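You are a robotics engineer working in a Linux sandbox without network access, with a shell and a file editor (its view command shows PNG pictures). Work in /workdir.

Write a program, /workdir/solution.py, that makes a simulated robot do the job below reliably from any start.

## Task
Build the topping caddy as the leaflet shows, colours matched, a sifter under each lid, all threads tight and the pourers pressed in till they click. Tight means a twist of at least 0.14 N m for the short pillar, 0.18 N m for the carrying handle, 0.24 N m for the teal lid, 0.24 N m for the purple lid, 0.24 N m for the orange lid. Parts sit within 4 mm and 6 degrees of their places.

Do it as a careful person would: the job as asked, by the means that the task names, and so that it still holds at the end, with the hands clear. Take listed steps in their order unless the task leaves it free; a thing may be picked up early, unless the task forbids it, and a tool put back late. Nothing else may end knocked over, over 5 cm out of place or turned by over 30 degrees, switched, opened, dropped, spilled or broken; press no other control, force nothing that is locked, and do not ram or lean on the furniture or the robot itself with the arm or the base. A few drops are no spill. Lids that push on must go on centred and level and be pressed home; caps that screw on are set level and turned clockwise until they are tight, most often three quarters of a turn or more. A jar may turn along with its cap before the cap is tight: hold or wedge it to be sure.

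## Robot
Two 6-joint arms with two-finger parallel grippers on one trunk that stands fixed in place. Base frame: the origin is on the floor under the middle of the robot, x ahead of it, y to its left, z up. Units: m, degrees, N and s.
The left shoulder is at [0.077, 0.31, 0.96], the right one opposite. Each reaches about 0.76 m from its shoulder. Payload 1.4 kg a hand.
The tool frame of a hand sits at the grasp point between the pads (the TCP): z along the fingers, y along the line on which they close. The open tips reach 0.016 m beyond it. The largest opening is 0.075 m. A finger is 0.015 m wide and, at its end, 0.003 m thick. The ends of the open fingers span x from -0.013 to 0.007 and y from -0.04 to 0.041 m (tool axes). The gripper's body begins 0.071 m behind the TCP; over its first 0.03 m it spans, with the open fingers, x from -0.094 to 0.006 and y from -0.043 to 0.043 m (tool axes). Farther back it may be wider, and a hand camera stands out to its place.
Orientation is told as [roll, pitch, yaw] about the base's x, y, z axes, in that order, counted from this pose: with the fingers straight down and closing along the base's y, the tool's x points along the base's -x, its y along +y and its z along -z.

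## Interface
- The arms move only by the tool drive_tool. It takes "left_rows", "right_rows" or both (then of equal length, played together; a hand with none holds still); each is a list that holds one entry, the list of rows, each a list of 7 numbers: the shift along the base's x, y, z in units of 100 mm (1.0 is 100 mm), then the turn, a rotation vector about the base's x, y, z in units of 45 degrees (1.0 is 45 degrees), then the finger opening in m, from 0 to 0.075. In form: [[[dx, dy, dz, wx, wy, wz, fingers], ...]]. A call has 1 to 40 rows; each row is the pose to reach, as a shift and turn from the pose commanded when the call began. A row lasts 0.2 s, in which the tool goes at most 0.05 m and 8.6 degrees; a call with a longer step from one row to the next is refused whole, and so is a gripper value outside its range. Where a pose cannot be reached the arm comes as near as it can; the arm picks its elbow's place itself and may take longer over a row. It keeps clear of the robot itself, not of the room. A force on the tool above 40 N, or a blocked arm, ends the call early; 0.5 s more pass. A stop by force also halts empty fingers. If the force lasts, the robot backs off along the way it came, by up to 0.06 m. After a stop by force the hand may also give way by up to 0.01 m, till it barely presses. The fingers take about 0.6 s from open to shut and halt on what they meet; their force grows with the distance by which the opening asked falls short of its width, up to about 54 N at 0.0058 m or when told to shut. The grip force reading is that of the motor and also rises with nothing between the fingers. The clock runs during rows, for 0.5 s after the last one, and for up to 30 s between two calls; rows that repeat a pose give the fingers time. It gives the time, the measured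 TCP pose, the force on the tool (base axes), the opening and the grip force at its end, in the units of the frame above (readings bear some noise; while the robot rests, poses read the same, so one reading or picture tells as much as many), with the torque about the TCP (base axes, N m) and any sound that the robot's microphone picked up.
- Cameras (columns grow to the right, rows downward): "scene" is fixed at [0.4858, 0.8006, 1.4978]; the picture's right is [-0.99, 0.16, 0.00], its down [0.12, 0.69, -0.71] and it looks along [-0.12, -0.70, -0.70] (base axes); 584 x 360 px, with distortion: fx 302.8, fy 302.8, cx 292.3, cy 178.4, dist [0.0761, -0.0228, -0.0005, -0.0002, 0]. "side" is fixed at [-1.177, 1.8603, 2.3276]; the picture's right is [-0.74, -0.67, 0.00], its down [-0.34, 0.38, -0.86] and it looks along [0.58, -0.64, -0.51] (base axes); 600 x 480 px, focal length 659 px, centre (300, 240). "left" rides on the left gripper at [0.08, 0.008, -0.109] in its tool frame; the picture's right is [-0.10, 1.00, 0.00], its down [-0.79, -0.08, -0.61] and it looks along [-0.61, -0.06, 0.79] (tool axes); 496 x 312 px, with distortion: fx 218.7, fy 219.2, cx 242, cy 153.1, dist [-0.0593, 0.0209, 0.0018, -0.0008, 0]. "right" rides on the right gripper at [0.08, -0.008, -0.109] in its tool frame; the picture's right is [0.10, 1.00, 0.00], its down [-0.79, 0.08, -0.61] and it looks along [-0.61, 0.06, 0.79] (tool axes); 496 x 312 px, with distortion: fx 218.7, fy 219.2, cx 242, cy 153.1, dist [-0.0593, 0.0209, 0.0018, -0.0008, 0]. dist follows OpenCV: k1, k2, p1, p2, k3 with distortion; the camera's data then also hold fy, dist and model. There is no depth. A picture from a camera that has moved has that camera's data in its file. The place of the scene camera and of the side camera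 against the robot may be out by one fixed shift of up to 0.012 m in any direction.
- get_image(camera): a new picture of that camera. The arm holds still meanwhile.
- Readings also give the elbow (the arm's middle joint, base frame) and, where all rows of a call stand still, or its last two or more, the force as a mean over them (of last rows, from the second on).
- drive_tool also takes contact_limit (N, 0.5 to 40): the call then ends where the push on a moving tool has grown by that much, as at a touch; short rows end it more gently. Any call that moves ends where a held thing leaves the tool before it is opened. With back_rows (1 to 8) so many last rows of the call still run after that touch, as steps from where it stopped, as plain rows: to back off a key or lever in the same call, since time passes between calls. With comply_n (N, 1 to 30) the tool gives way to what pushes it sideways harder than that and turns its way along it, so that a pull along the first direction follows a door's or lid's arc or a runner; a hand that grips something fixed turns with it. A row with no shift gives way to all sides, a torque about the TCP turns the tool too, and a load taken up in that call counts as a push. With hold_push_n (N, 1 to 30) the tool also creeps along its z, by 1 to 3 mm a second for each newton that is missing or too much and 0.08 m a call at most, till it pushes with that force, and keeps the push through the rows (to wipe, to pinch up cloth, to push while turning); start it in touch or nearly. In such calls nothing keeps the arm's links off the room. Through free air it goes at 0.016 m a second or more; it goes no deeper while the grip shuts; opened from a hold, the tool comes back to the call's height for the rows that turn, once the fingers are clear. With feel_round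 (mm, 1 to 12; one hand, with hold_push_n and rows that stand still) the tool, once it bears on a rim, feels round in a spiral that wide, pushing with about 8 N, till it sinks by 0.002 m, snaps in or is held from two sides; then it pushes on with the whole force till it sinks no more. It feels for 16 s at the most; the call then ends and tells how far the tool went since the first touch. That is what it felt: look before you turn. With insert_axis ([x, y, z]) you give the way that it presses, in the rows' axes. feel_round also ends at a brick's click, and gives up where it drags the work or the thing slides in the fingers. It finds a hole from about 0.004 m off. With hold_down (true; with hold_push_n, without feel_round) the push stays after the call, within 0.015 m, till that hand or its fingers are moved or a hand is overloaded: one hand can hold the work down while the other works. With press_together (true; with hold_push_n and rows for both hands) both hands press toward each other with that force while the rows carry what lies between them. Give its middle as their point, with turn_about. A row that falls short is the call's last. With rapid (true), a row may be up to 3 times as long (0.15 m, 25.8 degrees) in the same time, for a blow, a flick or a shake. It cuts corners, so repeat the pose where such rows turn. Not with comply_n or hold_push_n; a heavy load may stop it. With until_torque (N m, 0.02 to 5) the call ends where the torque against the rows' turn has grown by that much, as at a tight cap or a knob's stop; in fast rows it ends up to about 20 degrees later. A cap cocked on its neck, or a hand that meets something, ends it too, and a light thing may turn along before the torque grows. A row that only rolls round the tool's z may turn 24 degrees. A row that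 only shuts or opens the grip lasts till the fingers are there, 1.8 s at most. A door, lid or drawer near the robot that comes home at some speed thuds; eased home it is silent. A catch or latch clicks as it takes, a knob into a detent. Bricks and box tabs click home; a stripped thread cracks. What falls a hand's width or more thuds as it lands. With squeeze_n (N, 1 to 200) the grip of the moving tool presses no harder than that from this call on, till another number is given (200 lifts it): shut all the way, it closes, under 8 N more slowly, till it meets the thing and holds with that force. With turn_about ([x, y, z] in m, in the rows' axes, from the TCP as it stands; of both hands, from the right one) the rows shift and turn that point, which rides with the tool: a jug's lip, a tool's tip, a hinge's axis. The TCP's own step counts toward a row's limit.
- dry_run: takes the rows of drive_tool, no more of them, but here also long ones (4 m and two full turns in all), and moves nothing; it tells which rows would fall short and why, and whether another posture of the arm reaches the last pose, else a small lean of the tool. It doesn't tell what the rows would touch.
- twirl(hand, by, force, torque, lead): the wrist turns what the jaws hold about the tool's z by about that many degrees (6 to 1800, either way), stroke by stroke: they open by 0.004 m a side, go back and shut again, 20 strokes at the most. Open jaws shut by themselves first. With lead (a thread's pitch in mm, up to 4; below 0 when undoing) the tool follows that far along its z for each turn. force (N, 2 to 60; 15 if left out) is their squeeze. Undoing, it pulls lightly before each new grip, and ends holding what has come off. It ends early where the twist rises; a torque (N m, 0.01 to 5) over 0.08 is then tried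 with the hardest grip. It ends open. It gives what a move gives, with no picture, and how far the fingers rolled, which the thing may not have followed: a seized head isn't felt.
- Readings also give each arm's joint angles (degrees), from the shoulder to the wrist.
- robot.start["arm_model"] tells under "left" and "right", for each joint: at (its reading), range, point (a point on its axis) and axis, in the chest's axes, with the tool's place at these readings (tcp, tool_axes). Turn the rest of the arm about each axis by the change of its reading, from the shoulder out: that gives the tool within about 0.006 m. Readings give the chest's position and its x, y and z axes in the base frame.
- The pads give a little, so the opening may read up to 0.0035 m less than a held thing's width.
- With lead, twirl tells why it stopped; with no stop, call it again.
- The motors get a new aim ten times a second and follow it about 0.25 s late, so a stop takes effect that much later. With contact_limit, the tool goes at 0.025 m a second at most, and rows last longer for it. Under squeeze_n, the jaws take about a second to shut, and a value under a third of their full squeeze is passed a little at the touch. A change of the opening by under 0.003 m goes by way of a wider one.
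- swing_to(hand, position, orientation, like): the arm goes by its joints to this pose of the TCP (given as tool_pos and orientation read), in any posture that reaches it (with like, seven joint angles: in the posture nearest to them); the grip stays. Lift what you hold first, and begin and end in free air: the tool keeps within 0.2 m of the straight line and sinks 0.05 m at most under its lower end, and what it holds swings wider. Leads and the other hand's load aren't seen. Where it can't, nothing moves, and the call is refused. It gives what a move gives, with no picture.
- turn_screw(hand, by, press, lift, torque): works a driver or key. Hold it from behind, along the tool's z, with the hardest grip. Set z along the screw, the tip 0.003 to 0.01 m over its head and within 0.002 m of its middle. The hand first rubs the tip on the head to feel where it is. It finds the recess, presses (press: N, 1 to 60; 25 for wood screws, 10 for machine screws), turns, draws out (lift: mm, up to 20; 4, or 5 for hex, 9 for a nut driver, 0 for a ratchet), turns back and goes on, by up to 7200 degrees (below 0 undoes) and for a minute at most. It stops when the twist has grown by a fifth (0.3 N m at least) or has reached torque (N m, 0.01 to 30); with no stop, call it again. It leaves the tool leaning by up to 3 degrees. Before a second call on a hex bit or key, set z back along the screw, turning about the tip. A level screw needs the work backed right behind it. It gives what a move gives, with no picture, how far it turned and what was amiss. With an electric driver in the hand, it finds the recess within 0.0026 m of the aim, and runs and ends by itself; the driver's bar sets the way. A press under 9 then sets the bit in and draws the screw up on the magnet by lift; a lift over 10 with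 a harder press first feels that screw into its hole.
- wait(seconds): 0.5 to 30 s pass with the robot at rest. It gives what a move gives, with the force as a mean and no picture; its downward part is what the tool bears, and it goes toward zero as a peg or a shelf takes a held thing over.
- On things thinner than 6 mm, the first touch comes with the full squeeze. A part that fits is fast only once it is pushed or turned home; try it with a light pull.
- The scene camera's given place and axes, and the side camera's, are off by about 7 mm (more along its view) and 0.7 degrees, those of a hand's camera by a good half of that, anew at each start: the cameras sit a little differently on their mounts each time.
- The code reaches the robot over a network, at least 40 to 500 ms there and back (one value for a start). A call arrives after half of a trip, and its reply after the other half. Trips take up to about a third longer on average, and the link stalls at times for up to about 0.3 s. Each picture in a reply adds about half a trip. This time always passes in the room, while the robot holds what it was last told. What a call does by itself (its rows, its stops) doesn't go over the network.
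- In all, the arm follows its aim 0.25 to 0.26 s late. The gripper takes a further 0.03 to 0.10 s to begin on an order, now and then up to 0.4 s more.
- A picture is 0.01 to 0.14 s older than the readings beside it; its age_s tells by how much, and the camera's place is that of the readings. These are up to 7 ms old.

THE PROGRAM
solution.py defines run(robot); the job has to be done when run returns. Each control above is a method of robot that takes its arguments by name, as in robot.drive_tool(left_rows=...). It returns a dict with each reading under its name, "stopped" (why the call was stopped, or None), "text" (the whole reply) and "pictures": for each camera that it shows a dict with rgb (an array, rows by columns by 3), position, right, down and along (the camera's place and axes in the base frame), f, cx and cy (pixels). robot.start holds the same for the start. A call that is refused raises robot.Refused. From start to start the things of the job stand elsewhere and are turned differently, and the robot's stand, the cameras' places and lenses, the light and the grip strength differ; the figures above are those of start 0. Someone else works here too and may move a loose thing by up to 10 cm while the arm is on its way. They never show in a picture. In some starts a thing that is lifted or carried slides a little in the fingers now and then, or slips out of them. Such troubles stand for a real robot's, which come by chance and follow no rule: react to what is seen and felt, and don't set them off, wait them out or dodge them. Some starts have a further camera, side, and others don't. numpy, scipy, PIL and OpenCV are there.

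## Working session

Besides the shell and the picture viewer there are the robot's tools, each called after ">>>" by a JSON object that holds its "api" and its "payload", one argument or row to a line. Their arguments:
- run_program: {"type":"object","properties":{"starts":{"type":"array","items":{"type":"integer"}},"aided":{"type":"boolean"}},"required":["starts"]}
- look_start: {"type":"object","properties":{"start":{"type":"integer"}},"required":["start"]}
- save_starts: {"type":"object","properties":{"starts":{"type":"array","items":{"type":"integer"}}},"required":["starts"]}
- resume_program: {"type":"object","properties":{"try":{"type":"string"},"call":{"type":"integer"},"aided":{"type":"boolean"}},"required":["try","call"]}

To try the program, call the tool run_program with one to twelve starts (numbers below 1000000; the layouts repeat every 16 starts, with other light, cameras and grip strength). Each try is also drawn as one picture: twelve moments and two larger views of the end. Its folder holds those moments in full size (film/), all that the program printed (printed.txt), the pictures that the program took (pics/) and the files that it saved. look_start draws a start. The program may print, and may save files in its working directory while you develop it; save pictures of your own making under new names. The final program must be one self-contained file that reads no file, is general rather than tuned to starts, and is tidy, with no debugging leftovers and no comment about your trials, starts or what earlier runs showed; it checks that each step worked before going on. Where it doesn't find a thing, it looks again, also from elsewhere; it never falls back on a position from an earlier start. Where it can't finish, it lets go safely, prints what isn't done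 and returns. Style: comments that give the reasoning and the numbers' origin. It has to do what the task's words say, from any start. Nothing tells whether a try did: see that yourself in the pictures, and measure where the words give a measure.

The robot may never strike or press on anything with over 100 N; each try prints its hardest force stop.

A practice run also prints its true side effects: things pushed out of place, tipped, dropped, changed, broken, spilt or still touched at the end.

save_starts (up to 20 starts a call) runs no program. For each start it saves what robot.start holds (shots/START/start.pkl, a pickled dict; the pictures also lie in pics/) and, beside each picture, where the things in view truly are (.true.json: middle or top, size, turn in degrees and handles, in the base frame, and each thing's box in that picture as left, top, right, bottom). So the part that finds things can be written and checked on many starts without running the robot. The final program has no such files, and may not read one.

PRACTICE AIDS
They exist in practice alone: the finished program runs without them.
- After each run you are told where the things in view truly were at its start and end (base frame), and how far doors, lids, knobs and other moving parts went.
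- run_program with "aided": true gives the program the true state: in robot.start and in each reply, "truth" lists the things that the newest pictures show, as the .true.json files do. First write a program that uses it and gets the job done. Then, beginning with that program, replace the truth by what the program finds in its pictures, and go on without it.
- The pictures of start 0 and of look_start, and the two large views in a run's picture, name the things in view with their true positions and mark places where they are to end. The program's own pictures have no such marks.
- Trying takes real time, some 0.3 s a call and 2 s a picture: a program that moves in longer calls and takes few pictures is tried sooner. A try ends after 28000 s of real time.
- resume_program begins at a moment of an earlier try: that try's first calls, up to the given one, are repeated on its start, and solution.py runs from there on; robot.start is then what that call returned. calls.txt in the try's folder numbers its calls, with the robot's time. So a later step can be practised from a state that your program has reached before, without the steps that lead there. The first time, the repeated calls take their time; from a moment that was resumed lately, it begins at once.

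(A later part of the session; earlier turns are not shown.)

View /workdir/v/a.png

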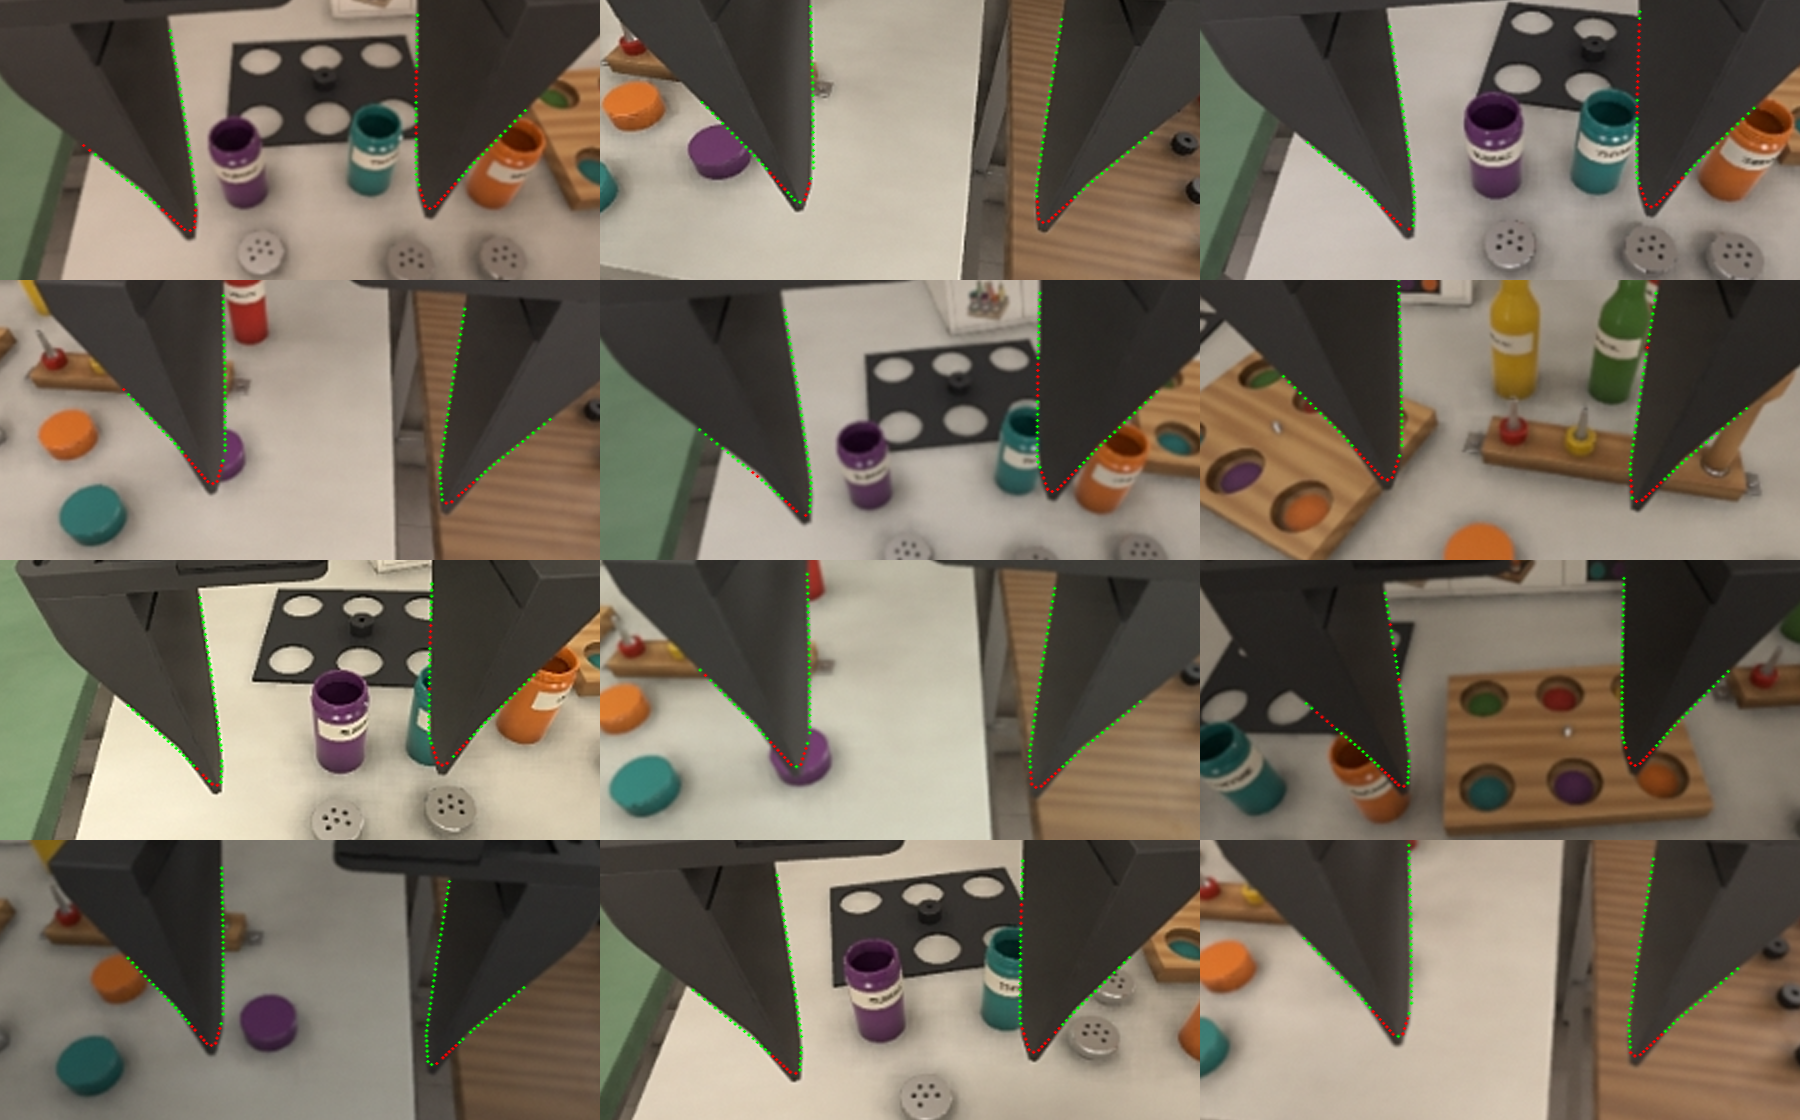

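```bash
cd /workdir; ls -la . dev src runs; wc -l src/*.py dev/*.py; cat src/a_math.py src/b_shapes.py
```

```text
.:
total 48
drwxr-xr-x  9 agent agent 4096 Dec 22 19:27 .
drwxr-xr-x 22 root  root  4096 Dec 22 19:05 ..
drwxr-xr-x  3 agent agent 4096 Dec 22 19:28 dev
-rw-r--r--  1 agent agent 1100 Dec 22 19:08 mont.py
drwxr-xr-x  2 agent agent 4096 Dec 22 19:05 pics
drwxr-xr-x  6 agent agent 4096 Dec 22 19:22 runs
drwxr-xr-x 18 agent agent 4096 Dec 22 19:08 shots
-rw-r--r--  1 agent agent 1096 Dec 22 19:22 solution.py
drwxr-xr-x  2 agent agent 4096 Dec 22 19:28 src
drwxr-xr-x  3 agent agent 4096 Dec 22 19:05 start0
-rw-r--r--  1 agent agent  936 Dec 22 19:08 tr.py
drwxr-xr-x  2 agent agent 4096 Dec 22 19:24 v

dev:
total 384
drwxr-xr-x 3 agent agent   4096 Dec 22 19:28 .
drwxr-xr-x 9 agent agent   4096 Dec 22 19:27 ..
drwxr-xr-x 2 agent agent   4096 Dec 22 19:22 __pycache__
-rw-r--r-- 1 agent agent    538 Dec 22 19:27 c0.py
-rw-r--r-- 1 agent agent    732 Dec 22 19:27 c1.py
-rw-r--r-- 1 agent agent   1426 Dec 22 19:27 c2.py
-rw-r--r-- 1 agent agent   1533 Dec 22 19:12 ex1.py
-rw-r--r-- 1 agent agent   1117 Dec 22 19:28 f1.py
-rw-r--r-- 1 agent agent    784 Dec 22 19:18 g1.py
-rw-r--r-- 1 agent agent 310735 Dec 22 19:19 g2.pkl
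-rw-r--r-- 1 agent agent   3127 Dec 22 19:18 g2.py
-rw-r--r-- 1 agent agent   1112 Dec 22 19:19 g3.py
-rw-r--r-- 1 agent agent    259 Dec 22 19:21 g4.py
-rw-r--r-- 1 agent agent   1387 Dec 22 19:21 g5.py
-rw-r--r-- 1 agent agent   1922 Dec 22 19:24 g6.py
-rw-r--r-- 1 agent agent   1243 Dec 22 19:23 k1.py
-rw-r--r-- 1 agent agent   2051 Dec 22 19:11 kin.py
-rw-r--r-- 1 agent agent    678 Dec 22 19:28 lib.py
-rw-r--r-- 1 agent agent   2311 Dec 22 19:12 lib0.py
-rw-r--r-- 1 agent agent      0 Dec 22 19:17 m.sh
-rw-r--r-- 1 agent agent    860 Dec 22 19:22 q0.py
-rw-r--r-- 1 agent agent   3199 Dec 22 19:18 v0.py

runs:
total 24
drwxr-xr-x 6 agent agent 4096 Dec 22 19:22 .
drwxr-xr-x 9 agent agent 4096 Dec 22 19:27 ..
drwxr-xr-x 4 agent agent 4096 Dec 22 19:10 002_start0
drwxr-xr-x 4 agent agent 4096 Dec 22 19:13 003_start0
drwxr-xr-x 4 agent agent 4096 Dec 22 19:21 004_start0
drwxr-xr-x 4 agent agent 4096 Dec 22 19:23 005_start0

src:
total 52
drwxr-xr-x 2 agent agent  4096 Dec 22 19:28 .
drwxr-xr-x 9 agent agent  4096 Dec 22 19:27 ..
-rw-r--r-- 1 agent agent  2891 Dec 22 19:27 a_math.py
-rw-r--r-- 1 agent agent 12331 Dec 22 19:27 b_shapes.py
-rw-r--r-- 1 agent agent  3767 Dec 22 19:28 c_belief.py
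-rw-r--r-- 1 agent agent  5880 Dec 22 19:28 d_arm.py
-rw-r--r-- 1 agent agent  9460 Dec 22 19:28 e_view.py
  115 src/a_math.py
  256 src/b_shapes.py
   93 src/c_belief.py
  131 src/d_arm.py
  173 src/e_view.py
    9 dev/c0.py
   12 dev/c1.py
   21 dev/c2.py
   35 dev/ex1.py
   22 dev/f1.py
   19 dev/g1.py
   51 dev/g2.py
   18 dev/g3.py
    6 dev/g4.py
   20 dev/g5.py
   28 dev/g6.py
   20 dev/k1.py
   43 dev/kin.py
   12 dev/lib.py
   40 dev/lib0.py
   16 dev/q0.py
   55 dev/v0.py
 1195 total
"""Builds the topping caddy with two soft arms and their hand cameras."""
import cv2
import numpy as np
from scipy.spatial import ConvexHull

MM = 0.001
DEG = np.pi / 180
TABLE = 0.74                                # height of the bench top
X, Y, Z = np.eye(3)
FINGERS_DOWN = np.diag([-1.0, 1.0, -1.0])   # tool axes at orientation [0, 0, 0]


# ------------------------------------------------------------------ geometry

def length(v):
    return float(np.linalg.norm(v))


def unit(v):
    return v / (np.linalg.norm(v, axis=-1, keepdims=True) + 1e-12)


def skew(v):
    return np.array([[0, -v[2], v[1]], [v[2], 0, -v[0]], [-v[1], v[0], 0]])


def rot(v):
    """Rotation matrix of a rotation vector."""
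    return cv2.Rodrigues(np.array(v, float))[0]


def rotvec(R):
    v = np.array([R[2, 1] - R[1, 2], R[0, 2] - R[2, 0], R[1, 0] - R[0, 1]]) / 2
    sine, cosine = length(v), (np.trace(R) - 1) / 2
    if sine < 1e-6:
        return v if cosine > 0 else cv2.Rodrigues(np.array(R))[0].ravel()
    return v * np.arctan2(sine, cosine) / sine


def squared_up(axes):
    """The rotation matrix nearest to three rounded axes."""
    u, _, vt = np.linalg.svd(np.array(axes, float).T)
    return u @ vt


def pose(p=(0, 0, 0), R=np.eye(3)):
    T = np.eye(4)
    T[:3, :3], T[:3, 3] = R, p
    return T


def inverse(T):
    return pose(-T[:3, :3].T @ T[:3, 3], T[:3, :3].T)


def apply(T, points):
    return points @ T[:3, :3].T + T[:3, 3]


def nudged(T, d):
    """T shifted by d[:3] and turned about its own origin by d[3:], in its parent's axes."""
    return pose(T[:3, 3] + d[:3], rot(d[3:6]) @ T[:3, :3])


def shifted(T, v):
    return pose(T[:3, 3] + v, T[:3, :3])


def turned(T, point, w):
    """T turned by the rotation vector w about a point."""
    R = rot(w)
    return pose(point + R @ (T[:3, 3] - point), R @ T[:3, :3])


def difference(A, B):
    """The nudge that takes B to A."""
    return np.concatenate([A[:3, 3] - B[:3, 3], rotvec(A[:3, :3] @ B[:3, :3].T)])


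def lever(arm):
    """Carries a nudge over to a point that lies `arm` away on the same body."""
    M = np.eye(6)
    M[:3, 3:] = -skew(arm)
    return M


def both(R):
    return np.kron(np.eye(2), R)


def yaw_of(T):
    return np.arctan2(T[1, 0], T[0, 0])


def tilt_of(T):
    return np.arccos(np.clip(T[2, 2], -1, 1))


def wrap(angle, period=2 * np.pi):
    return (angle + period / 2) % period - period / 2


def upright(p, yaw=0.0):
    return pose(p, rot(Z * yaw))


def hand_pose(p, heading, lean):
    """Tool pose with a level closing line, the fingers leaning from straight down toward `heading`."""
    return pose(p, rot(Z * heading) @ rot(-Y * lean) @ FINGERS_DOWN)


def spread(across, along, tilt, spin):
    """Standard deviations of a pose, from mm and degrees, with z as its axis."""
    return np.array([across * MM, across * MM, along * MM, tilt * DEG, tilt * DEG, spin * DEG])


# -------------------------------------------------------------------- shapes
# A solid answers two questions in its own frame: how far points are from it, and whether it
# lies between an eye and those points. It also lists the edges that an eye sees of it, each
# as (points, tangents, outward directions, material on the inner side).

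EDGE_STEP = 2.0 * MM    # about 3 pixels at grasping distance, so that samples are independent


def circle(centre, radius):
    a = np.linspace(0, 2 * np.pi, max(8, int(2 * np.pi * radius / EDGE_STEP)), endpoint=False)
    out = np.stack([np.cos(a), np.sin(a), 0 * a], 1)
    return centre + radius * out, np.stack([-out[:, 1], out[:, 0], 0 * a], 1), out


def line(a, b, outward, step=EDGE_STEP):
    n = max(1, round(length(b - a) / step))
    t = (np.arange(n)[:, None] + 0.5) / n
    return a + t * (b - a), np.tile(unit(b - a), (n, 1)), np.tile(outward, (n, 1))


class Lathe:
    """A solid of revolution: (radius, height, material up to the next point) in mm, bottom to top."""

    def __init__(self, *profile):
        self.rz = np.array([p[:2] for p in profile], float) * MM
        self.material = [p[2] if len(p) > 2 else None for p in profile]
        step = unit(np.diff(self.rz, axis=0))
        self.normal = np.stack([step[:, 1], -step[:, 0]], 1)
        rising = step[:, 1] > 0.01
        self.r0, self.z0 = self.rz[:-1][rising].T
        self.r1, self.z1 = self.rz[1:][rising].T

    def distance(self, P):
        r, z = np.hypot(P[:, :1], P[:, 1:2]), P[:, 2:]
        slope = (self.r1 - self.r0) / (self.z1 - self.z0)
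        side = (r - self.r0 - slope * (np.clip(z, self.z0, self.z1) - self.z0)) / np.hypot(1, slope)
        end = np.maximum(self.z0 - z, z - self.z1)
        return np.where((side > 0) & (end > 0), np.hypot(side, end), np.maximum(side, end)).min(1)

    def hides(self, eye, P, grow):
        d = P - eye
        dz = np.where(np.abs(d[:, 2:]) < 1e-6, 1e-6, d[:, 2:])
        ta, tb = (self.z0 - grow - eye[2]) / dz, (self.z1 + grow - eye[2]) / dz
        lo, hi = np.maximum(np.minimum(ta, tb), 0), np.minimum(np.maximum(ta, tb), 1)
        slope = (self.r1 - self.r0) / (self.z1 - self.z0)
        r, dr = self.r0 + grow + slope * (eye[2] - self.z0), slope * dz
        # Along a ray, (distance from the axis)^2 - (the cone's radius)^2 is a parabola.
        a = (d[:, :2] ** 2).sum(1, keepdims=True) - dr ** 2
        b = d[:, :2] @ eye[:2, None] - r * dr
        c = eye[:2] @ eye[:2] - r ** 2
        least = np.min([a * t * t + 2 * b * t + c for t in (lo, hi, np.clip(-b / (a + 1e-12), lo, hi))], 0)
        return ((lo < hi) & (least < 0) & (self.z1 - self.z0 > -2 * grow)).any(1)

    def edges(self, eye):
        far, bearing = np.hypot(eye[0], eye[1]), np.arctan2(eye[1], eye[0])
        for i, (nr, nz) in enumerate(self.normal):
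            (r, z), (r1, z1), material = self.rz[i], self.rz[i + 1], self.material[i]
            grazing = (nr * r - nz * (eye[2] - z)) / (nr * far + 1e-12)
            if material and nr > 0 and abs(grazing) < 1:
                for a in bearing + np.arccos(grazing) * np.array([-1, 1]):
                    out = np.array([np.cos(a), np.sin(a), 0])
                    yield *line(r * out + z * Z, r1 * out + z1 * Z, nr * out + nz * Z), material
            mr, mz = self.normal[i - 1]
            if i and material and self.material[i - 1] and mr * nz - mz * nr > 0:
                P, T, out = circle(z * Z, r)
                below, above = mr * out + mz * Z, nr * out + nz * Z
                keep = (((eye - P) * below).sum(1) > 0) != (((eye - P) * above).sum(1) > 0)
                yield P[keep], T[keep], (below + above)[keep], material


class Prism:
    """An upright convex prism (corners counter-clockwise, mm), perhaps with round holes."""

    def __init__(self, corners, z0, z1, material, holes=(), bore=0.0, floor=None):
        self.corners = np.c_[np.array(corners) * MM, np.zeros(len(corners))]
        self.next = np.roll(self.corners, -1, 0)
        self.normal = np.cross(unit(self.next - self.corners), Z)
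        self.offset = (self.normal * self.corners).sum(1)
        self.z0, self.z1, self.material = z0 * MM, z1 * MM, material
        self.holes, self.bore = np.array(holes).reshape(-1, 2), bore * MM
        self.floor = -1.0 if floor is None else floor * MM

    def outside(self, P):
        """Distance from the prism's outline, seen from above."""
        d = (P @ self.normal.T - self.offset).max(1)
        if self.bore:
            inside = self.bore - np.linalg.norm(P[:, None, :2] - self.holes, axis=2).min(1)
            d = np.maximum(d, np.minimum(inside, P[:, 2] - self.floor))
        return d

    def distance(self, P):
        return np.maximum(self.outside(P), np.maximum(self.z0 - P[:, 2], P[:, 2] - self.z1))

    def hides(self, eye, P, grow):
        hidden = np.zeros(len(P), bool)
        for z in np.linspace(self.z0 - grow, self.z1 + grow, 4):
            t = (z - eye[2]) / (P[:, 2] - eye[2] + 1e-9)
            hidden |= (t > 0) & (t < 1) & (self.outside(eye + t[:, None] * (P - eye)) < grow)
        return hidden

    def edges(self, eye):
        front = self.normal @ eye > self.offset
        step = EDGE_STEP * (2 if self.bore else 1)
        for i, (a, b, n) in enumerate(zip(self.corners, self.next, self.normal)):
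            if front[i] != front[i - 1]:
                yield *line(a + self.z0 * Z, a + self.z1 * Z, n + self.normal[i - 1]), self.material
            for z, up in ((self.z0, -1), (self.z1, 1)):
                # A block with blind pockets stands on the bench; shadow blurs its lower edges.
                if front[i] != (up * (eye[2] - z) > 0) and (up > 0 or self.floor < 0):
                    yield *line(a + z * Z, b + z * Z, n + up * Z, step), self.material
        for hole in self.holes:
            for z, up in ((self.z0, -1), (self.z1, 1)):
                P, T, out = circle(np.r_[hole, z], self.bore)
                if self.floor < 0:
                    keep = (((P - eye) * out).sum(1) > 0) != (up * (eye[2] - z) > 0)
                    yield P[keep], T[keep], (up * Z - out)[keep], self.material
                elif up > 0:        # a pocket's wall is darker than the top, so the whole rim shows
                    yield P, T, -out, 'rim'


class Mark:
    """A flat round patch of colour (mm) that faces up."""

    def __init__(self, centre, radius, material):
        self.ring, self.material = circle(np.array(centre) * MM, radius * MM), material

    def distance(self, P):
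        return np.ones(len(P))

    def hides(self, eye, P, grow):
        return np.zeros(len(P), bool)

    def edges(self, eye):
        up = eye - self.ring[0][0]
        if up[2] > 0.25 * length(up):       # at a flatter angle it melts into its surroundings
            yield *self.ring, self.material


class Hull:
    """The convex hull of some points (mm)."""

    def __init__(self, corners):
        self.corners = np.array(corners, float) * MM
        hull = ConvexHull(self.corners)
        planes = np.unique(hull.equations.round(7), axis=0)
        self.normal, self.offset = planes[:, :3], -planes[:, 3]
        self.faces = self.corners[hull.simplices]

    def skin(self, step):
        """Points on the surface, about `step` apart."""
        points = []
        for a, b, c in self.faces:
            n = int(max(length(b - a), length(c - a), length(c - b)) / step * 2) + 1
            points += [a + (i * (b - a) + j * (c - a)) / n for i in range(n + 1) for j in range(n + 1 - i)]
        points = np.array(points)
        return np.vstack([self.corners, points[np.unique(np.round(points / step), axis=0, return_index=True)[1]]])

    def distance(self, P):
        return (P @ self.normal.T - self.offset).max(1)

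    def hides(self, eye, P, grow):
        room, rate = self.offset + grow - self.normal @ eye, (P - eye) @ self.normal.T
        t = room / np.where(np.abs(rate) < 1e-9, 1e-9, rate)
        return np.where(rate < 0, t, 0).max(1).clip(0) < np.where(rate >= 0, t, 1).min(1).clip(None, 1)


def box(xs, ys, zs):
    return Hull([(x, y, z) for x in xs for y in ys for z in zs])


class Shape:
    def __init__(self, kind, radius, height, material, solids, symmetry=None):
        self.kind, self.material, self.solids = kind, material, solids
        self.radius, self.height = radius * MM, height * MM
        self.symmetry = symmetry and symmetry * DEG     # None: the same all round
        self.size = np.hypot(self.radius, self.height / 2)

    def distance(self, P):
        return np.min([s.distance(P) for s in self.solids], 0)

    def hides(self, eye, P, grow):
        return np.any([s.hides(eye, P, grow) for s in self.solids], 0)

    def edges(self, eye):
        P, T, out, material = join([e for s in self.solids for e in s.edges(eye)])
        keep = ~self.hides(eye, P + 0.5 * MM * unit(out), -0.3 * MM)
        return P[keep], T[keep], out[keep], material[keep]


def join(edges):
    return (*(np.vstack([e[i] for e in edges]) for i in range(3)),
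            np.concatenate([np.full(len(e[0]), MATERIALS.index(e[3])) for e in edges]))


# Sizes in mm, measured by fitting these models to close-up pictures of the parts.
OILS, SPICES = ('yellow', 'red', 'green'), ('orange', 'purple', 'teal')
MATERIALS = (*OILS, *SPICES, 'wood', 'rim', 'black', 'steel', 'hole')
# The base's x runs along the two rows and its y from the shakers' row to the cruets' row.
POCKETS = {'green': (-78, 52), 'red': (0, 52), 'yellow': (78, 52),
           'teal': (-78, -52), 'purple': (0, -52), 'orange': (78, -52)}
BOARD = [(116, 88), (-116, 88), (-116, -88), (116, -88)]
HOLES = np.array(list(POCKETS.values())) * MM
BASE_TOP, POCKET_FLOOR, STUD_TOP = 22, 10, 34

BASE = Shape('base', 146, STUD_TOP, 'wood', [
    Prism(BOARD, 0, BASE_TOP, 'wood', HOLES, 24.8, POCKET_FLOOR),
    Lathe((3, BASE_TOP), (3, STUD_TOP)),
    *[Mark((*xy, 10.7), 17.8, colour) for colour, xy in POCKETS.items()]], 360)
PLATE = Shape('plate', 146, 22, 'black', [
    Prism(BOARD, 0, 4, 'black', HOLES, 26),
    Lathe((15, 4), (15, 22))], 180)
PILLAR = Shape('pillar', 13, 57, 'steel', [
    Prism([(13 * np.cos(a), 13 * np.sin(a)) for a in np.arange(6) * 60 * DEG], 0, 28, 'steel'),
    Lathe((3, 28, 'steel'), (3, 57, 'steel'), (0, 57))], 60)
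HANDLE = Shape('handle', 16, 134, 'wood', [
    Lathe((0, 0), (12, 0), (12, 14), (9.5, 14, 'wood'), (9.5, 100, 'wood'), (16, 112, 'wood'), (16, 126, 'wood'),
          (9, 134, 'wood'), (0, 134))])
SIFTER = Shape('sifter', 21, 18, 'steel', [
    Lathe((0, 0), (17, 0), (17, 6, 'steel'), (21, 6, 'steel'), (21, 18, 'steel'), (0, 18)),
    Mark((0, 0, 18), 2.3, 'hole')])


def cruet_shape(c):     # the label, from 55 to 80 mm, has no contrast against the bench
    return Shape('cruet', 23.5, 135, c, [
        Lathe((0, 0, c), (22, 0, c), (23.5, 2, c), (23.5, 55), (23.5, 80, c), (23.5, 92, c), (20, 103, c),
              (12, 116, c), (12, 135, c), (0, 135))])


def pourer_shape(c):
    return Shape('pourer', 13, 60, c, [
        Lathe((0, 0), (8, 0), (8, 14, c), (13, 14, c), (13, 26, c), (6.5, 26), (4, 33, 'steel'), (2.7, 60, 'steel'),
              (0, 60))])


def shaker_shape(c):
    return Shape('shaker', 23.5, 88, c, [
        Lathe((0, 0, c), (22, 0, c), (23.5, 2, c), (23.5, 42), (23.5, 66, c), (23.5, 74, c), (21.5, 76, c),
              (21.5, 88, c), (0, 88))])


def lid_shape(c):
    return Shape('lid', 26, 22, c, [Lathe((0, 0, c), (26, 0, c), (26, 20, c), (25, 22, c), (0, 22))])


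# The gripper in its tool frame, measured in pictures taken by the other hand. A finger is told
# by its sections (z, x from, x to, y from, y to), with y counted outward from its pad.
FINGER = [(16, -6, 7, 0, 2.5), (-6, -24, 7.5, 0.5, 9), (-33, -46, 8, 2, 19), (-50, -93, 8, 3, 29), (-66, -93, 8, 3, 29)]
FINGER_HULLS = [Hull([(x, y, z) for z, x0, x1, y0, y1 in pair for x in (x0, x1) for y in (y0, y1)])
                for pair in zip(FINGER, FINGER[1:])]
PALM_HULLS = [box((-94, 6), (-50, 50), (-86, -58)), box((-94, -14), (-30, 30), (-190, -86))]
CAMERA_HULL = box((66, 104), (-22, 22), (-136, -98))
# A finger's outline as its own camera sees it: up the slanted edge, round the tip, down the back.
FINGER_OUTLINE = np.array([(-40, 1.5, -26), (-24, 0.5, -6), (-6, 0, 16), (7, 0, 16), (7, 2.5, 16), (7.5, 9, -6),
                           (8, 17, -28)]) * MM
```

```bash
cd /workdir; cat src/c_belief.py src/d_arm.py src/e_view.py
```

```text
# -------------------------------------------------------------------- belief
# One Kalman filter holds the errors of both arms, of the cameras' mounts and of every part's
# pose. A picture only tells where a part is relative to a camera; the filter shares that out.

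class Belief:
    def __init__(self):
        self.cov = np.zeros((0, 0))
        self.owners = []

    def add(self, owner, sigma):
        n, m = len(self.cov), len(sigma)
        self.cov = np.pad(self.cov, (0, m))
        self.cov[n:, n:] = np.diag(np.square(sigma))
        self.owners.append(owner)
        return slice(n, n + m)

    def replace(self, slot, J, sigma):
        """The states in `slot` become J times the old state, plus fresh noise."""
        rows = J @ self.cov
        self.cov[slot, :], self.cov[:, slot] = rows, rows.T
        self.cov[slot, slot] = rows @ J.T + np.diag(np.square(sigma))

    def loosen(self, slot, sigma, axes=np.eye(3)):
        self.cov[slot, slot] += both(axes) @ np.diag(np.square(sigma)) @ both(axes).T

    def correct(self, J, before, found, after):
        """J times the state had covariance `before`; it was `found`, with covariance `after`."""
        gain = np.linalg.solve(before, J @ self.cov).T
        self.cov -= gain @ (before - after) @ gain.T
        self.cov = (self.cov + self.cov.T) / 2
        step = gain @ found
        for owner in self.owners:
            owner.correct(step[owner.slot])

    def observe(self, J, found, sigma):
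        """J times the state was measured as `found`, with independent errors `sigma`."""
        before = J @ self.cov @ J.T + 1e-14 * np.eye(len(J))
        gain = before @ np.linalg.inv(before + np.diag(np.square(sigma)))
        self.correct(J, before, gain @ found, before - gain @ before)


class Frame:
    """An uncertain pose, relative to a parent frame or (parent None) to the room."""

    def __init__(self, belief, parent, local, sigma):
        self.belief, self.parent, self.local = belief, parent, local
        self.slot = belief.add(self, sigma)

    def correct(self, step):
        self.local = nudged(self.local, step)

    def world(self):
        return self.parent.world() @ self.local if self.parent else self.local

    def jacobian(self):
        """How the pose in the room is nudged by each of the filter's states."""
        if self.parent:
            R = self.parent.world()[:3, :3]
            J = lever(R @ self.local[:3, 3]) @ self.parent.jacobian()
        else:
            R, J = np.eye(3), np.zeros((6, len(self.belief.cov)))
        J[:, self.slot] += both(R)
        return J

    def relative_jacobian(self, other):
        if other is None:
            return self.jacobian()
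        return self.jacobian() - lever(self.world()[:3, 3] - other.world()[:3, 3]) @ other.jacobian()

    def hand_over(self, parent, sigma):
        """From now on it rides with `parent`; the change may have disturbed it by `sigma`."""
        T = parent.world() if parent else np.eye(4)
        J = both(T[:3, :3].T) @ self.relative_jacobian(parent)
        self.parent, self.local = parent, inverse(T) @ self.world()
        self.belief.replace(self.slot, J, sigma)

    def put(self, parent, local, sigma):
        """Forgets what was known and takes it to be at `local`."""
        self.parent, self.local = parent, local
        self.belief.replace(self.slot, np.zeros((6, len(self.belief.cov))), sigma)


class Part(Frame):
    def __init__(self, belief, name, shape, foot=TABLE):
        super().__init__(belief, None, pose(), np.zeros(6))
        self.name, self.shape = name, shape
        self.foot = foot        # the height at which it is laid out
        self.known = False

    def middle(self):
        return apply(self.world(), Z * self.shape.height / 2)


# ----------------------------------------------------------------------- arm

GEAR = np.array([80, 80, 80, 10, 10, 10.0])     # N m/rad, from the lag of each joint under load
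OPEN = 0.075


class Arm:
    """Kinematics of one arm, with what is learned about how its readings err."""

    def __init__(self, belief, side, start):
        self.belief, self.side, self.sign = belief, side, 1 if side == 'left' else -1
        model = start['arm_model'][side]
        chest = pose(start['chest position'], squared_up(start['chest axes']))
        self.turning = [i for i, axis in enumerate(model['axis']) if length(axis)]
        self.zero = np.array(model['at'])[self.turning] * DEG
        self.limits = np.array(model['range'])[self.turning] * DEG
        self.points = apply(chest, np.array(model['point'])[self.turning])
        self.axes = unit(np.array(model['axis'])[self.turning] @ chest[:3, :3].T)
        self.tool = chest @ pose(model['tcp'], squared_up(model['tool_axes']))
        self.shoulder = self.points[0]
        self.cross = np.array([skew(a) for a in self.axes])

        self.errors = np.zeros(len(ERROR_SPREAD))
        self.slot = belief.add(self, ERROR_SPREAD)
        self.joints = self.zero
        self.reading = self.tool
        self.read(start)
        self.command = self.reading
        self.aim = min(self.width, OPEN)
        self.held = None

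        # The camera's reported place is the tool reading plus the mount, plus a fixed shift.
        picture = start['pictures'][side]
        axes = squared_up([picture[k] for k in ('right', 'down', 'along')])
        self.mount = pose([0.080, 0.0078 * self.sign, -0.1094], self.tool[:3, :3].T @ axes)
        self.camera_shift = picture['position'] - (self.reading @ self.mount)[:3, 3]
        self.camera = Frame(belief, self, self.mount, spread(3, 3, 0.4, 0.4))

    def chain(self, q):
        """The tool pose at joint angles q, with each joint's point and axis."""
        a = (q - self.zero)[:, None, None]
        turns = np.eye(3) + np.sin(a) * self.cross + (1 - np.cos(a)) * self.cross @ self.cross
        R, t = np.eye(3), np.zeros(3)
        points, axes = np.empty((6, 3)), np.empty((6, 3))
        for i, (Q, p) in enumerate(zip(turns, self.points)):
            points[i], axes[i] = R @ p + t, R @ self.axes[i]
            R = R @ Q
            t = points[i] - R @ p
        return pose(t, R) @ self.tool, points, axes

    def forward(self, q):
        T, points, axes = self.chain(q)
        return T, np.vstack([np.cross(axes, T[:3, 3] - points).T, axes.T])

    def solve(self, T, q):
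        """Joint angles near q that give the tool pose T, or None."""
        for _ in range(30):
            now, J = self.forward(q)
            miss = difference(T, now)
            if length(miss) < 2e-5:
                return q
            step = np.linalg.solve(J.T @ J + 1e-5 * np.eye(6), J.T @ miss)
            q = q + step * min(1, 0.4 / np.abs(step).max())
        return None

    def error_terms(self, q):
        """True minus read joint angles are this matrix times self.errors."""
        T, points, axes = self.chain(q)
        # Rough link masses (kg) at the elbow, the wrist and the palm; the filter learns the scale.
        masses = ((1.2, points[2], 2), (1.0, points[3], 3), (1.0, apply(T, np.array([-0.044, 0, -0.12])), 6))
        weight = np.zeros(6)
        for kg, at, carriers in masses:
            weight[:carriers] += (np.cross(at - points, -9.8 * kg * Z) * axes).sum(1)[:carriers]
        return np.hstack([np.eye(6), np.diag(weight), np.eye(6)])

    def true_joints(self, q):
        return q + self.error_terms(q) @ self.errors

    def correct(self, step):
        self.errors = self.errors + step
        self.state = None

    def now(self):
        if self.state is None:
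            terms = self.error_terms(self.joints)
            T, J = self.forward(self.joints + terms @ self.errors)
            self.state = T, J @ terms
        return self.state

    def world(self):
        return self.now()[0]

    def jacobian(self):
        J = np.zeros((6, len(self.belief.cov)))
        J[:, self.slot] = self.now()[1]
        return J

    def read(self, reply):
        roll, pitch, yaw = np.array(reply[self.side + '_orientation']) * DEG
        R = rot(Z * yaw) @ rot(Y * pitch) @ rot(X * roll) @ FINGERS_DOWN
        self.width = reply[self.side + '_grip_width']
        self.note(pose(reply[self.side + '_tool_pos'], R), np.array(reply[self.side + '_joint angles'])[self.turning] * DEG)

    def note(self, reading, near):
        """Takes a new tool reading. It is finer than the joint readings, so the joints follow from it."""
        q = self.solve(reading, near)
        q = near if q is None else q
        # What the error model leaves out is new in each posture.
        keep = np.exp(-np.abs(q - self.joints).max() / PLAY_RANGE)
        if keep < 0.99:
            play = slice(self.slot.stop - 6, self.slot.stop)
            self.errors[-6:] *= keep
            self.belief.replace(play, keep * np.eye(len(self.belief.cov))[play], np.sqrt(1 - keep ** 2) * ERROR_SPREAD[-6:])
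        self.reading, self.joints, self.state = reading, q, None

    def note_picture(self, picture):
        axes = squared_up([picture[k] for k in ('right', 'down', 'along')])
        self.note(pose(picture['position'] - self.camera_shift, axes) @ inverse(self.mount), self.joints)


ERROR_SPREAD = np.r_[[3.0] * 6, 0, .1, .15, .5, .5, .5, [.15, .15, .15, .25, .25, .25]] * DEG
PLAY_RANGE = 20 * DEG


def hand_solids(side, width):
    """The gripper as (solid, its pose in the tool frame)."""
    fingers = [pose(Y * s * width / 2, np.diag([1.0, s, 1])) for s in (1, -1)]
    return ([(hull, T) for T in fingers for hull in FINGER_HULLS] + [(hull, pose()) for hull in PALM_HULLS]
            + [(CAMERA_HULL, pose(Y * (0.008 if side == 'left' else -0.008)))])


# -------------------------------------------------------------------- vision

# Hue (degrees), its tolerance and the least saturation of each paint, after white balance.
PAINTS = {'yellow': (44.5, 7, 0.50), 'red': (5, 9, 0.50), 'green': (97, 25, 0.30), 'orange': (23, 7, 0.58),
          'purple': (292, 25, 0.28), 'teal': (181, 20, 0.32), 'wood': (30, 7, 0.28), 'rim': (30, 9, 0.28)}


def ramp(x, zero, one):
    return np.clip((x - zero) / (one - zero), 0, 1)


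def sample(image, uv):
    """Bilinear values of an image at pixel positions of shape (m, n, 2)."""
    return cv2.remap(image, uv.astype(np.float32), None, cv2.INTER_LINEAR, borderMode=cv2.BORDER_REPLICATE)


class Fit:
    """A model laid on a picture: how it had to be nudged, and how much of its outline agreed."""

    def __init__(self, nudge=None, before=None, after=None, matched=0, shown=0):
        self.nudge, self.before, self.after, self.matched, self.shown = nudge, before, after, matched, shown
        self.share = matched / max(shown, 1)


class View:
    """One picture, with the means to fit the parts' outlines to it."""

    def __init__(self, picture, camera, whites):
        self.camera = camera
        self.focal = np.array([picture['f'], picture.get('fy', picture['f'])])
        self.centre = np.array([picture['cx'], picture['cy']])
        self.lens = picture.get('dist', np.zeros(5))
        rgb = picture['rgb'].astype(np.float32)
        self.size = np.array(rgb.shape[1::-1])
        # The bright, pale pixels are mostly the white bench. `whites` gathers them over a camera's pictures.
        value = rgb.max(2)
        pale = (rgb.min(2) > 0.7 * value) & (value > np.percentile(value, 75))
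        if pale.mean() > 0.05 or not whites:
            whites.append(np.median(rgb[pale], 0))
        self.rgb = rgb / np.median(whites, 0).astype(np.float32)
        self.soft = cv2.GaussianBlur(self.rgb, (0, 0), 1.2)
        self.hsv = cv2.split(cv2.cvtColor(cv2.GaussianBlur(self.rgb, (0, 0), 0.6), cv2.COLOR_RGB2HSV))
        self.maps = {}

    def likeness(self, material):
        """For each pixel, from 0 to 1, how well it could be that material."""
        if material not in self.maps:
            hue, saturation, value = self.hsv
            if material in PAINTS:
                middle, tolerance, least = PAINTS[material]
                like = ramp(np.abs(wrap(hue - middle, 360)), 1.6 * tolerance, 0.7 * tolerance)
                like *= ramp(saturation, least - 0.12, least) * ramp(value, 0.05, 0.12)
                if material == 'wood':
                    like *= ramp(saturation, 0.68, 0.56)
            elif material == 'steel':
                like = ramp(saturation, 0.5, 0.3) * ramp(value, 0.3, 0.45)
            elif material == 'hole':
                like = ramp(value, 0.75, 0.5)
            else:
                like = ramp(saturation, 0.4, 0.25) * ramp(value, 0.62, 0.45)
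            self.maps[material] = like.astype(np.float32)
        return self.maps[material]

    def like_at(self, material, uv):
        like = np.zeros(uv.shape[:2], np.float32)
        for m in np.unique(material):
            like[material == m] = sample(self.likeness(MATERIALS[m]), uv[material == m])
        return like

    def project(self, P):
        """Pixels of points in the room, their derivatives by the points, and which are in the picture."""
        C = self.camera.world()
        Q = (P - C[:3, 3]) @ C[:3, :3]
        depth = np.maximum(Q[:, 2:], 1e-3)
        xy = Q[:, :2] / depth
        r2 = np.minimum((xy ** 2).sum(1, keepdims=True), 4)
        k1, k2, p1, p2, k3 = self.lens
        gain = 1 + r2 * (k1 + r2 * (k2 + r2 * k3))
        tangential = np.array([p2, p1])
        uv = self.centre + self.focal * (xy * (gain + 2 * xy @ tangential[:, None]) + tangential * r2)
        slope = (self.focal * gain / depth)[:, :, None] * (C[:3, :2].T - xy[:, :, None] * C[:3, 2])
        return uv, slope, (Q[:, 2] > 0.02) & (r2[:, 0] < 4) & ((uv > 3) & (uv < self.size - 4)).all(1)

    def outline(self, edges, T, screens):
        """The visible edge samples of a model at pose T: pixels, normals, motion per nudge, materials."""
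        P, tangent, outward, material = edges(apply(inverse(T), self.camera.world()[:3, 3]))
        P = apply(T, P)
        uv, slope, keep = self.project(P)
        keep[keep] = ~hidden(screens, self.camera.world()[:3, 3], P[keep])
        along = np.einsum('nij,nj->ni', slope, tangent @ T[:3, :3].T)
        # Samples that crowd closer than 2.5 pixels would only repeat each other.
        density = np.minimum(1, np.linalg.norm(along, axis=1) * EDGE_STEP / 2.5)
        keep &= np.diff(np.floor(np.cumsum(density)), prepend=0) > 0
        P, uv, slope, along, outward = P[keep], uv[keep], slope[keep], unit(along[keep]), outward[keep]
        normal = along[:, ::-1] * [1, -1]
        normal *= np.sign(np.einsum('ni,nij,nj->n', normal, slope, outward @ T[:3, :3].T))[:, None]
        motion = np.concatenate([slope, np.cross((P - T[:3, 3])[:, None], slope)], 2)
        return uv, normal, motion, material[keep]

    def search(self, outline, cov):
        """The likeliest nudge within `cov`, by random trials that close in on the best so far."""
        pick = slice(None, None, len(outline[0]) // 120 + 1)
        uv, normal, motion, material = (a[pick] for a in outline)
        root = np.linalg.cholesky(cov)
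        random = np.random.default_rng(0)
        best = np.zeros(6)
        for count, width in ((1500, 1.3), (400, 0.6), (300, 0.35), (200, 0.2), (200, 0.1)):
            trials = best + width * random.normal(size=(count, 6)) * (np.arange(count) > 0)[:, None]
            at = uv[:, None] + np.einsum('nij,mj->nmi', motion @ root, trials)
            inner, outer = at - 2 * normal[:, None], at + 2 * normal[:, None]
            contrast = np.linalg.norm(sample(self.soft, inner) - sample(self.soft, outer), axis=2)
            score = contrast / (contrast + 0.15) * self.like_at(material, inner)
            score *= ((at > 0) & (at < self.size)).all(2)
            best = trials[np.argmax(score.mean(0) - 0.002 * (trials ** 2).sum(1))]
        return root @ best

    def edge_offsets(self, outline, reach):
        """For each sample, how far along its normal the picture's edge lies, and how clear that is."""
        uv, normal, _, material = outline
        s = np.arange(-reach - 2.5, reach + 2.6, 0.5)
        at = uv[:, None] + s[:, None] * normal[:, None]
        along = normal[:, None, ::-1] * [1, -1]
        colours = sum(sample(self.rgb, at + k * along) for k in (-0.8, 0, 0.8)) / 3
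        step = np.linalg.norm(colours[:, 4:] - colours[:, :-4], axis=2)[:, 2:-2]
        before, here, after = step[:, :-2], step[:, 1:-1], step[:, 2:]
        s = s[5:-5]
        clear = (here >= before) & (here > after) & (here > 0.035)
        clear = clear * here / (here + 0.12) * self.like_at(material, at[:, 1:-9])
        i, k = np.arange(len(uv)), np.argmax(clear * np.exp(-0.5 * (1.3 * s / reach) ** 2), 1)
        peak = 0.5 * (before - after)[i, k] / np.minimum((before - 2 * here + after)[i, k], -1e-6)
        return s[k] + 0.5 * np.clip(peak, -1, 1), clear[i, k]

    def fit(self, edges, T, cov, screens):
        """Lays a model on the picture. T is where it is expected, `cov` how far that may be off."""
        # Shading and rounded corners bias any one view; this much of a miss is put down to them.
        far = length(T[:3, 3] - self.camera.world()[:3, 3])
        cov = cov + np.diag(np.square(spread(far, far, 0.05, 0.05)))
        outline = self.outline(edges, T, screens)
        if len(outline[0]) < 10:
            return Fit()
        across = np.einsum('ni,nij->nj', outline[1], outline[2])
        d = np.zeros(7)     # the nudge, and a swelling of the whole outline in pixels
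        if np.sqrt(((across @ cov) * across).sum(1).mean()) > 1.2:
            d[:6] = self.search(outline, cov)
        prior = np.linalg.inv(np.pad(cov, (0, 1)) + np.diag([0] * 6 + [0.15 ** 2]))
        for reach in (4, 2.5, 2):
            outline = self.outline(edges, nudged(T, d), screens)
            if len(outline[0]) < 10:
                return Fit()
            offset, clear = self.edge_offsets(outline, reach)
            A = np.c_[np.einsum('ni,nij->nj', outline[1], outline[2]), np.ones(len(offset))]
            target = offset + A[:, :6] @ d[:6]
            for scale in (reach / 2, reach / 3, reach / 4, reach / 4):
                weight = clear / (1 + ((target - A @ d) / scale) ** 2) ** 2 / 0.3 ** 2
                information = prior + (A.T * weight) @ A
                d = np.linalg.solve(information, (A.T * weight) @ target)
        matched = (np.abs(target - A @ d) < 1) & (clear > 0.12)
        self.last = outline[0] + outline[1] * offset[:, None], outline[0], matched, information - prior, (A.T * weight) @ target  # DEV
        return Fit(d[:6], cov, np.linalg.inv(information)[:6, :6], int(matched.sum()), len(matched))


def hidden(screens, eye, P):
    """Which points lie behind one of the screens: (solid, inverse pose, centre, size, margin)."""
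    out = np.zeros(len(P), bool)
    ray = P - eye
    for solid, back, centre, size, margin in screens:
        t = np.clip(ray @ (centre - eye) / (ray ** 2).sum(1), 0, 1)
        near = ~out & (((eye + t[:, None] * ray - centre) ** 2).sum(1) < (size + margin) ** 2)
        if near.any():
            out[near] = solid.hides(apply(back, eye), apply(back, P[near]), margin)
    return out
```

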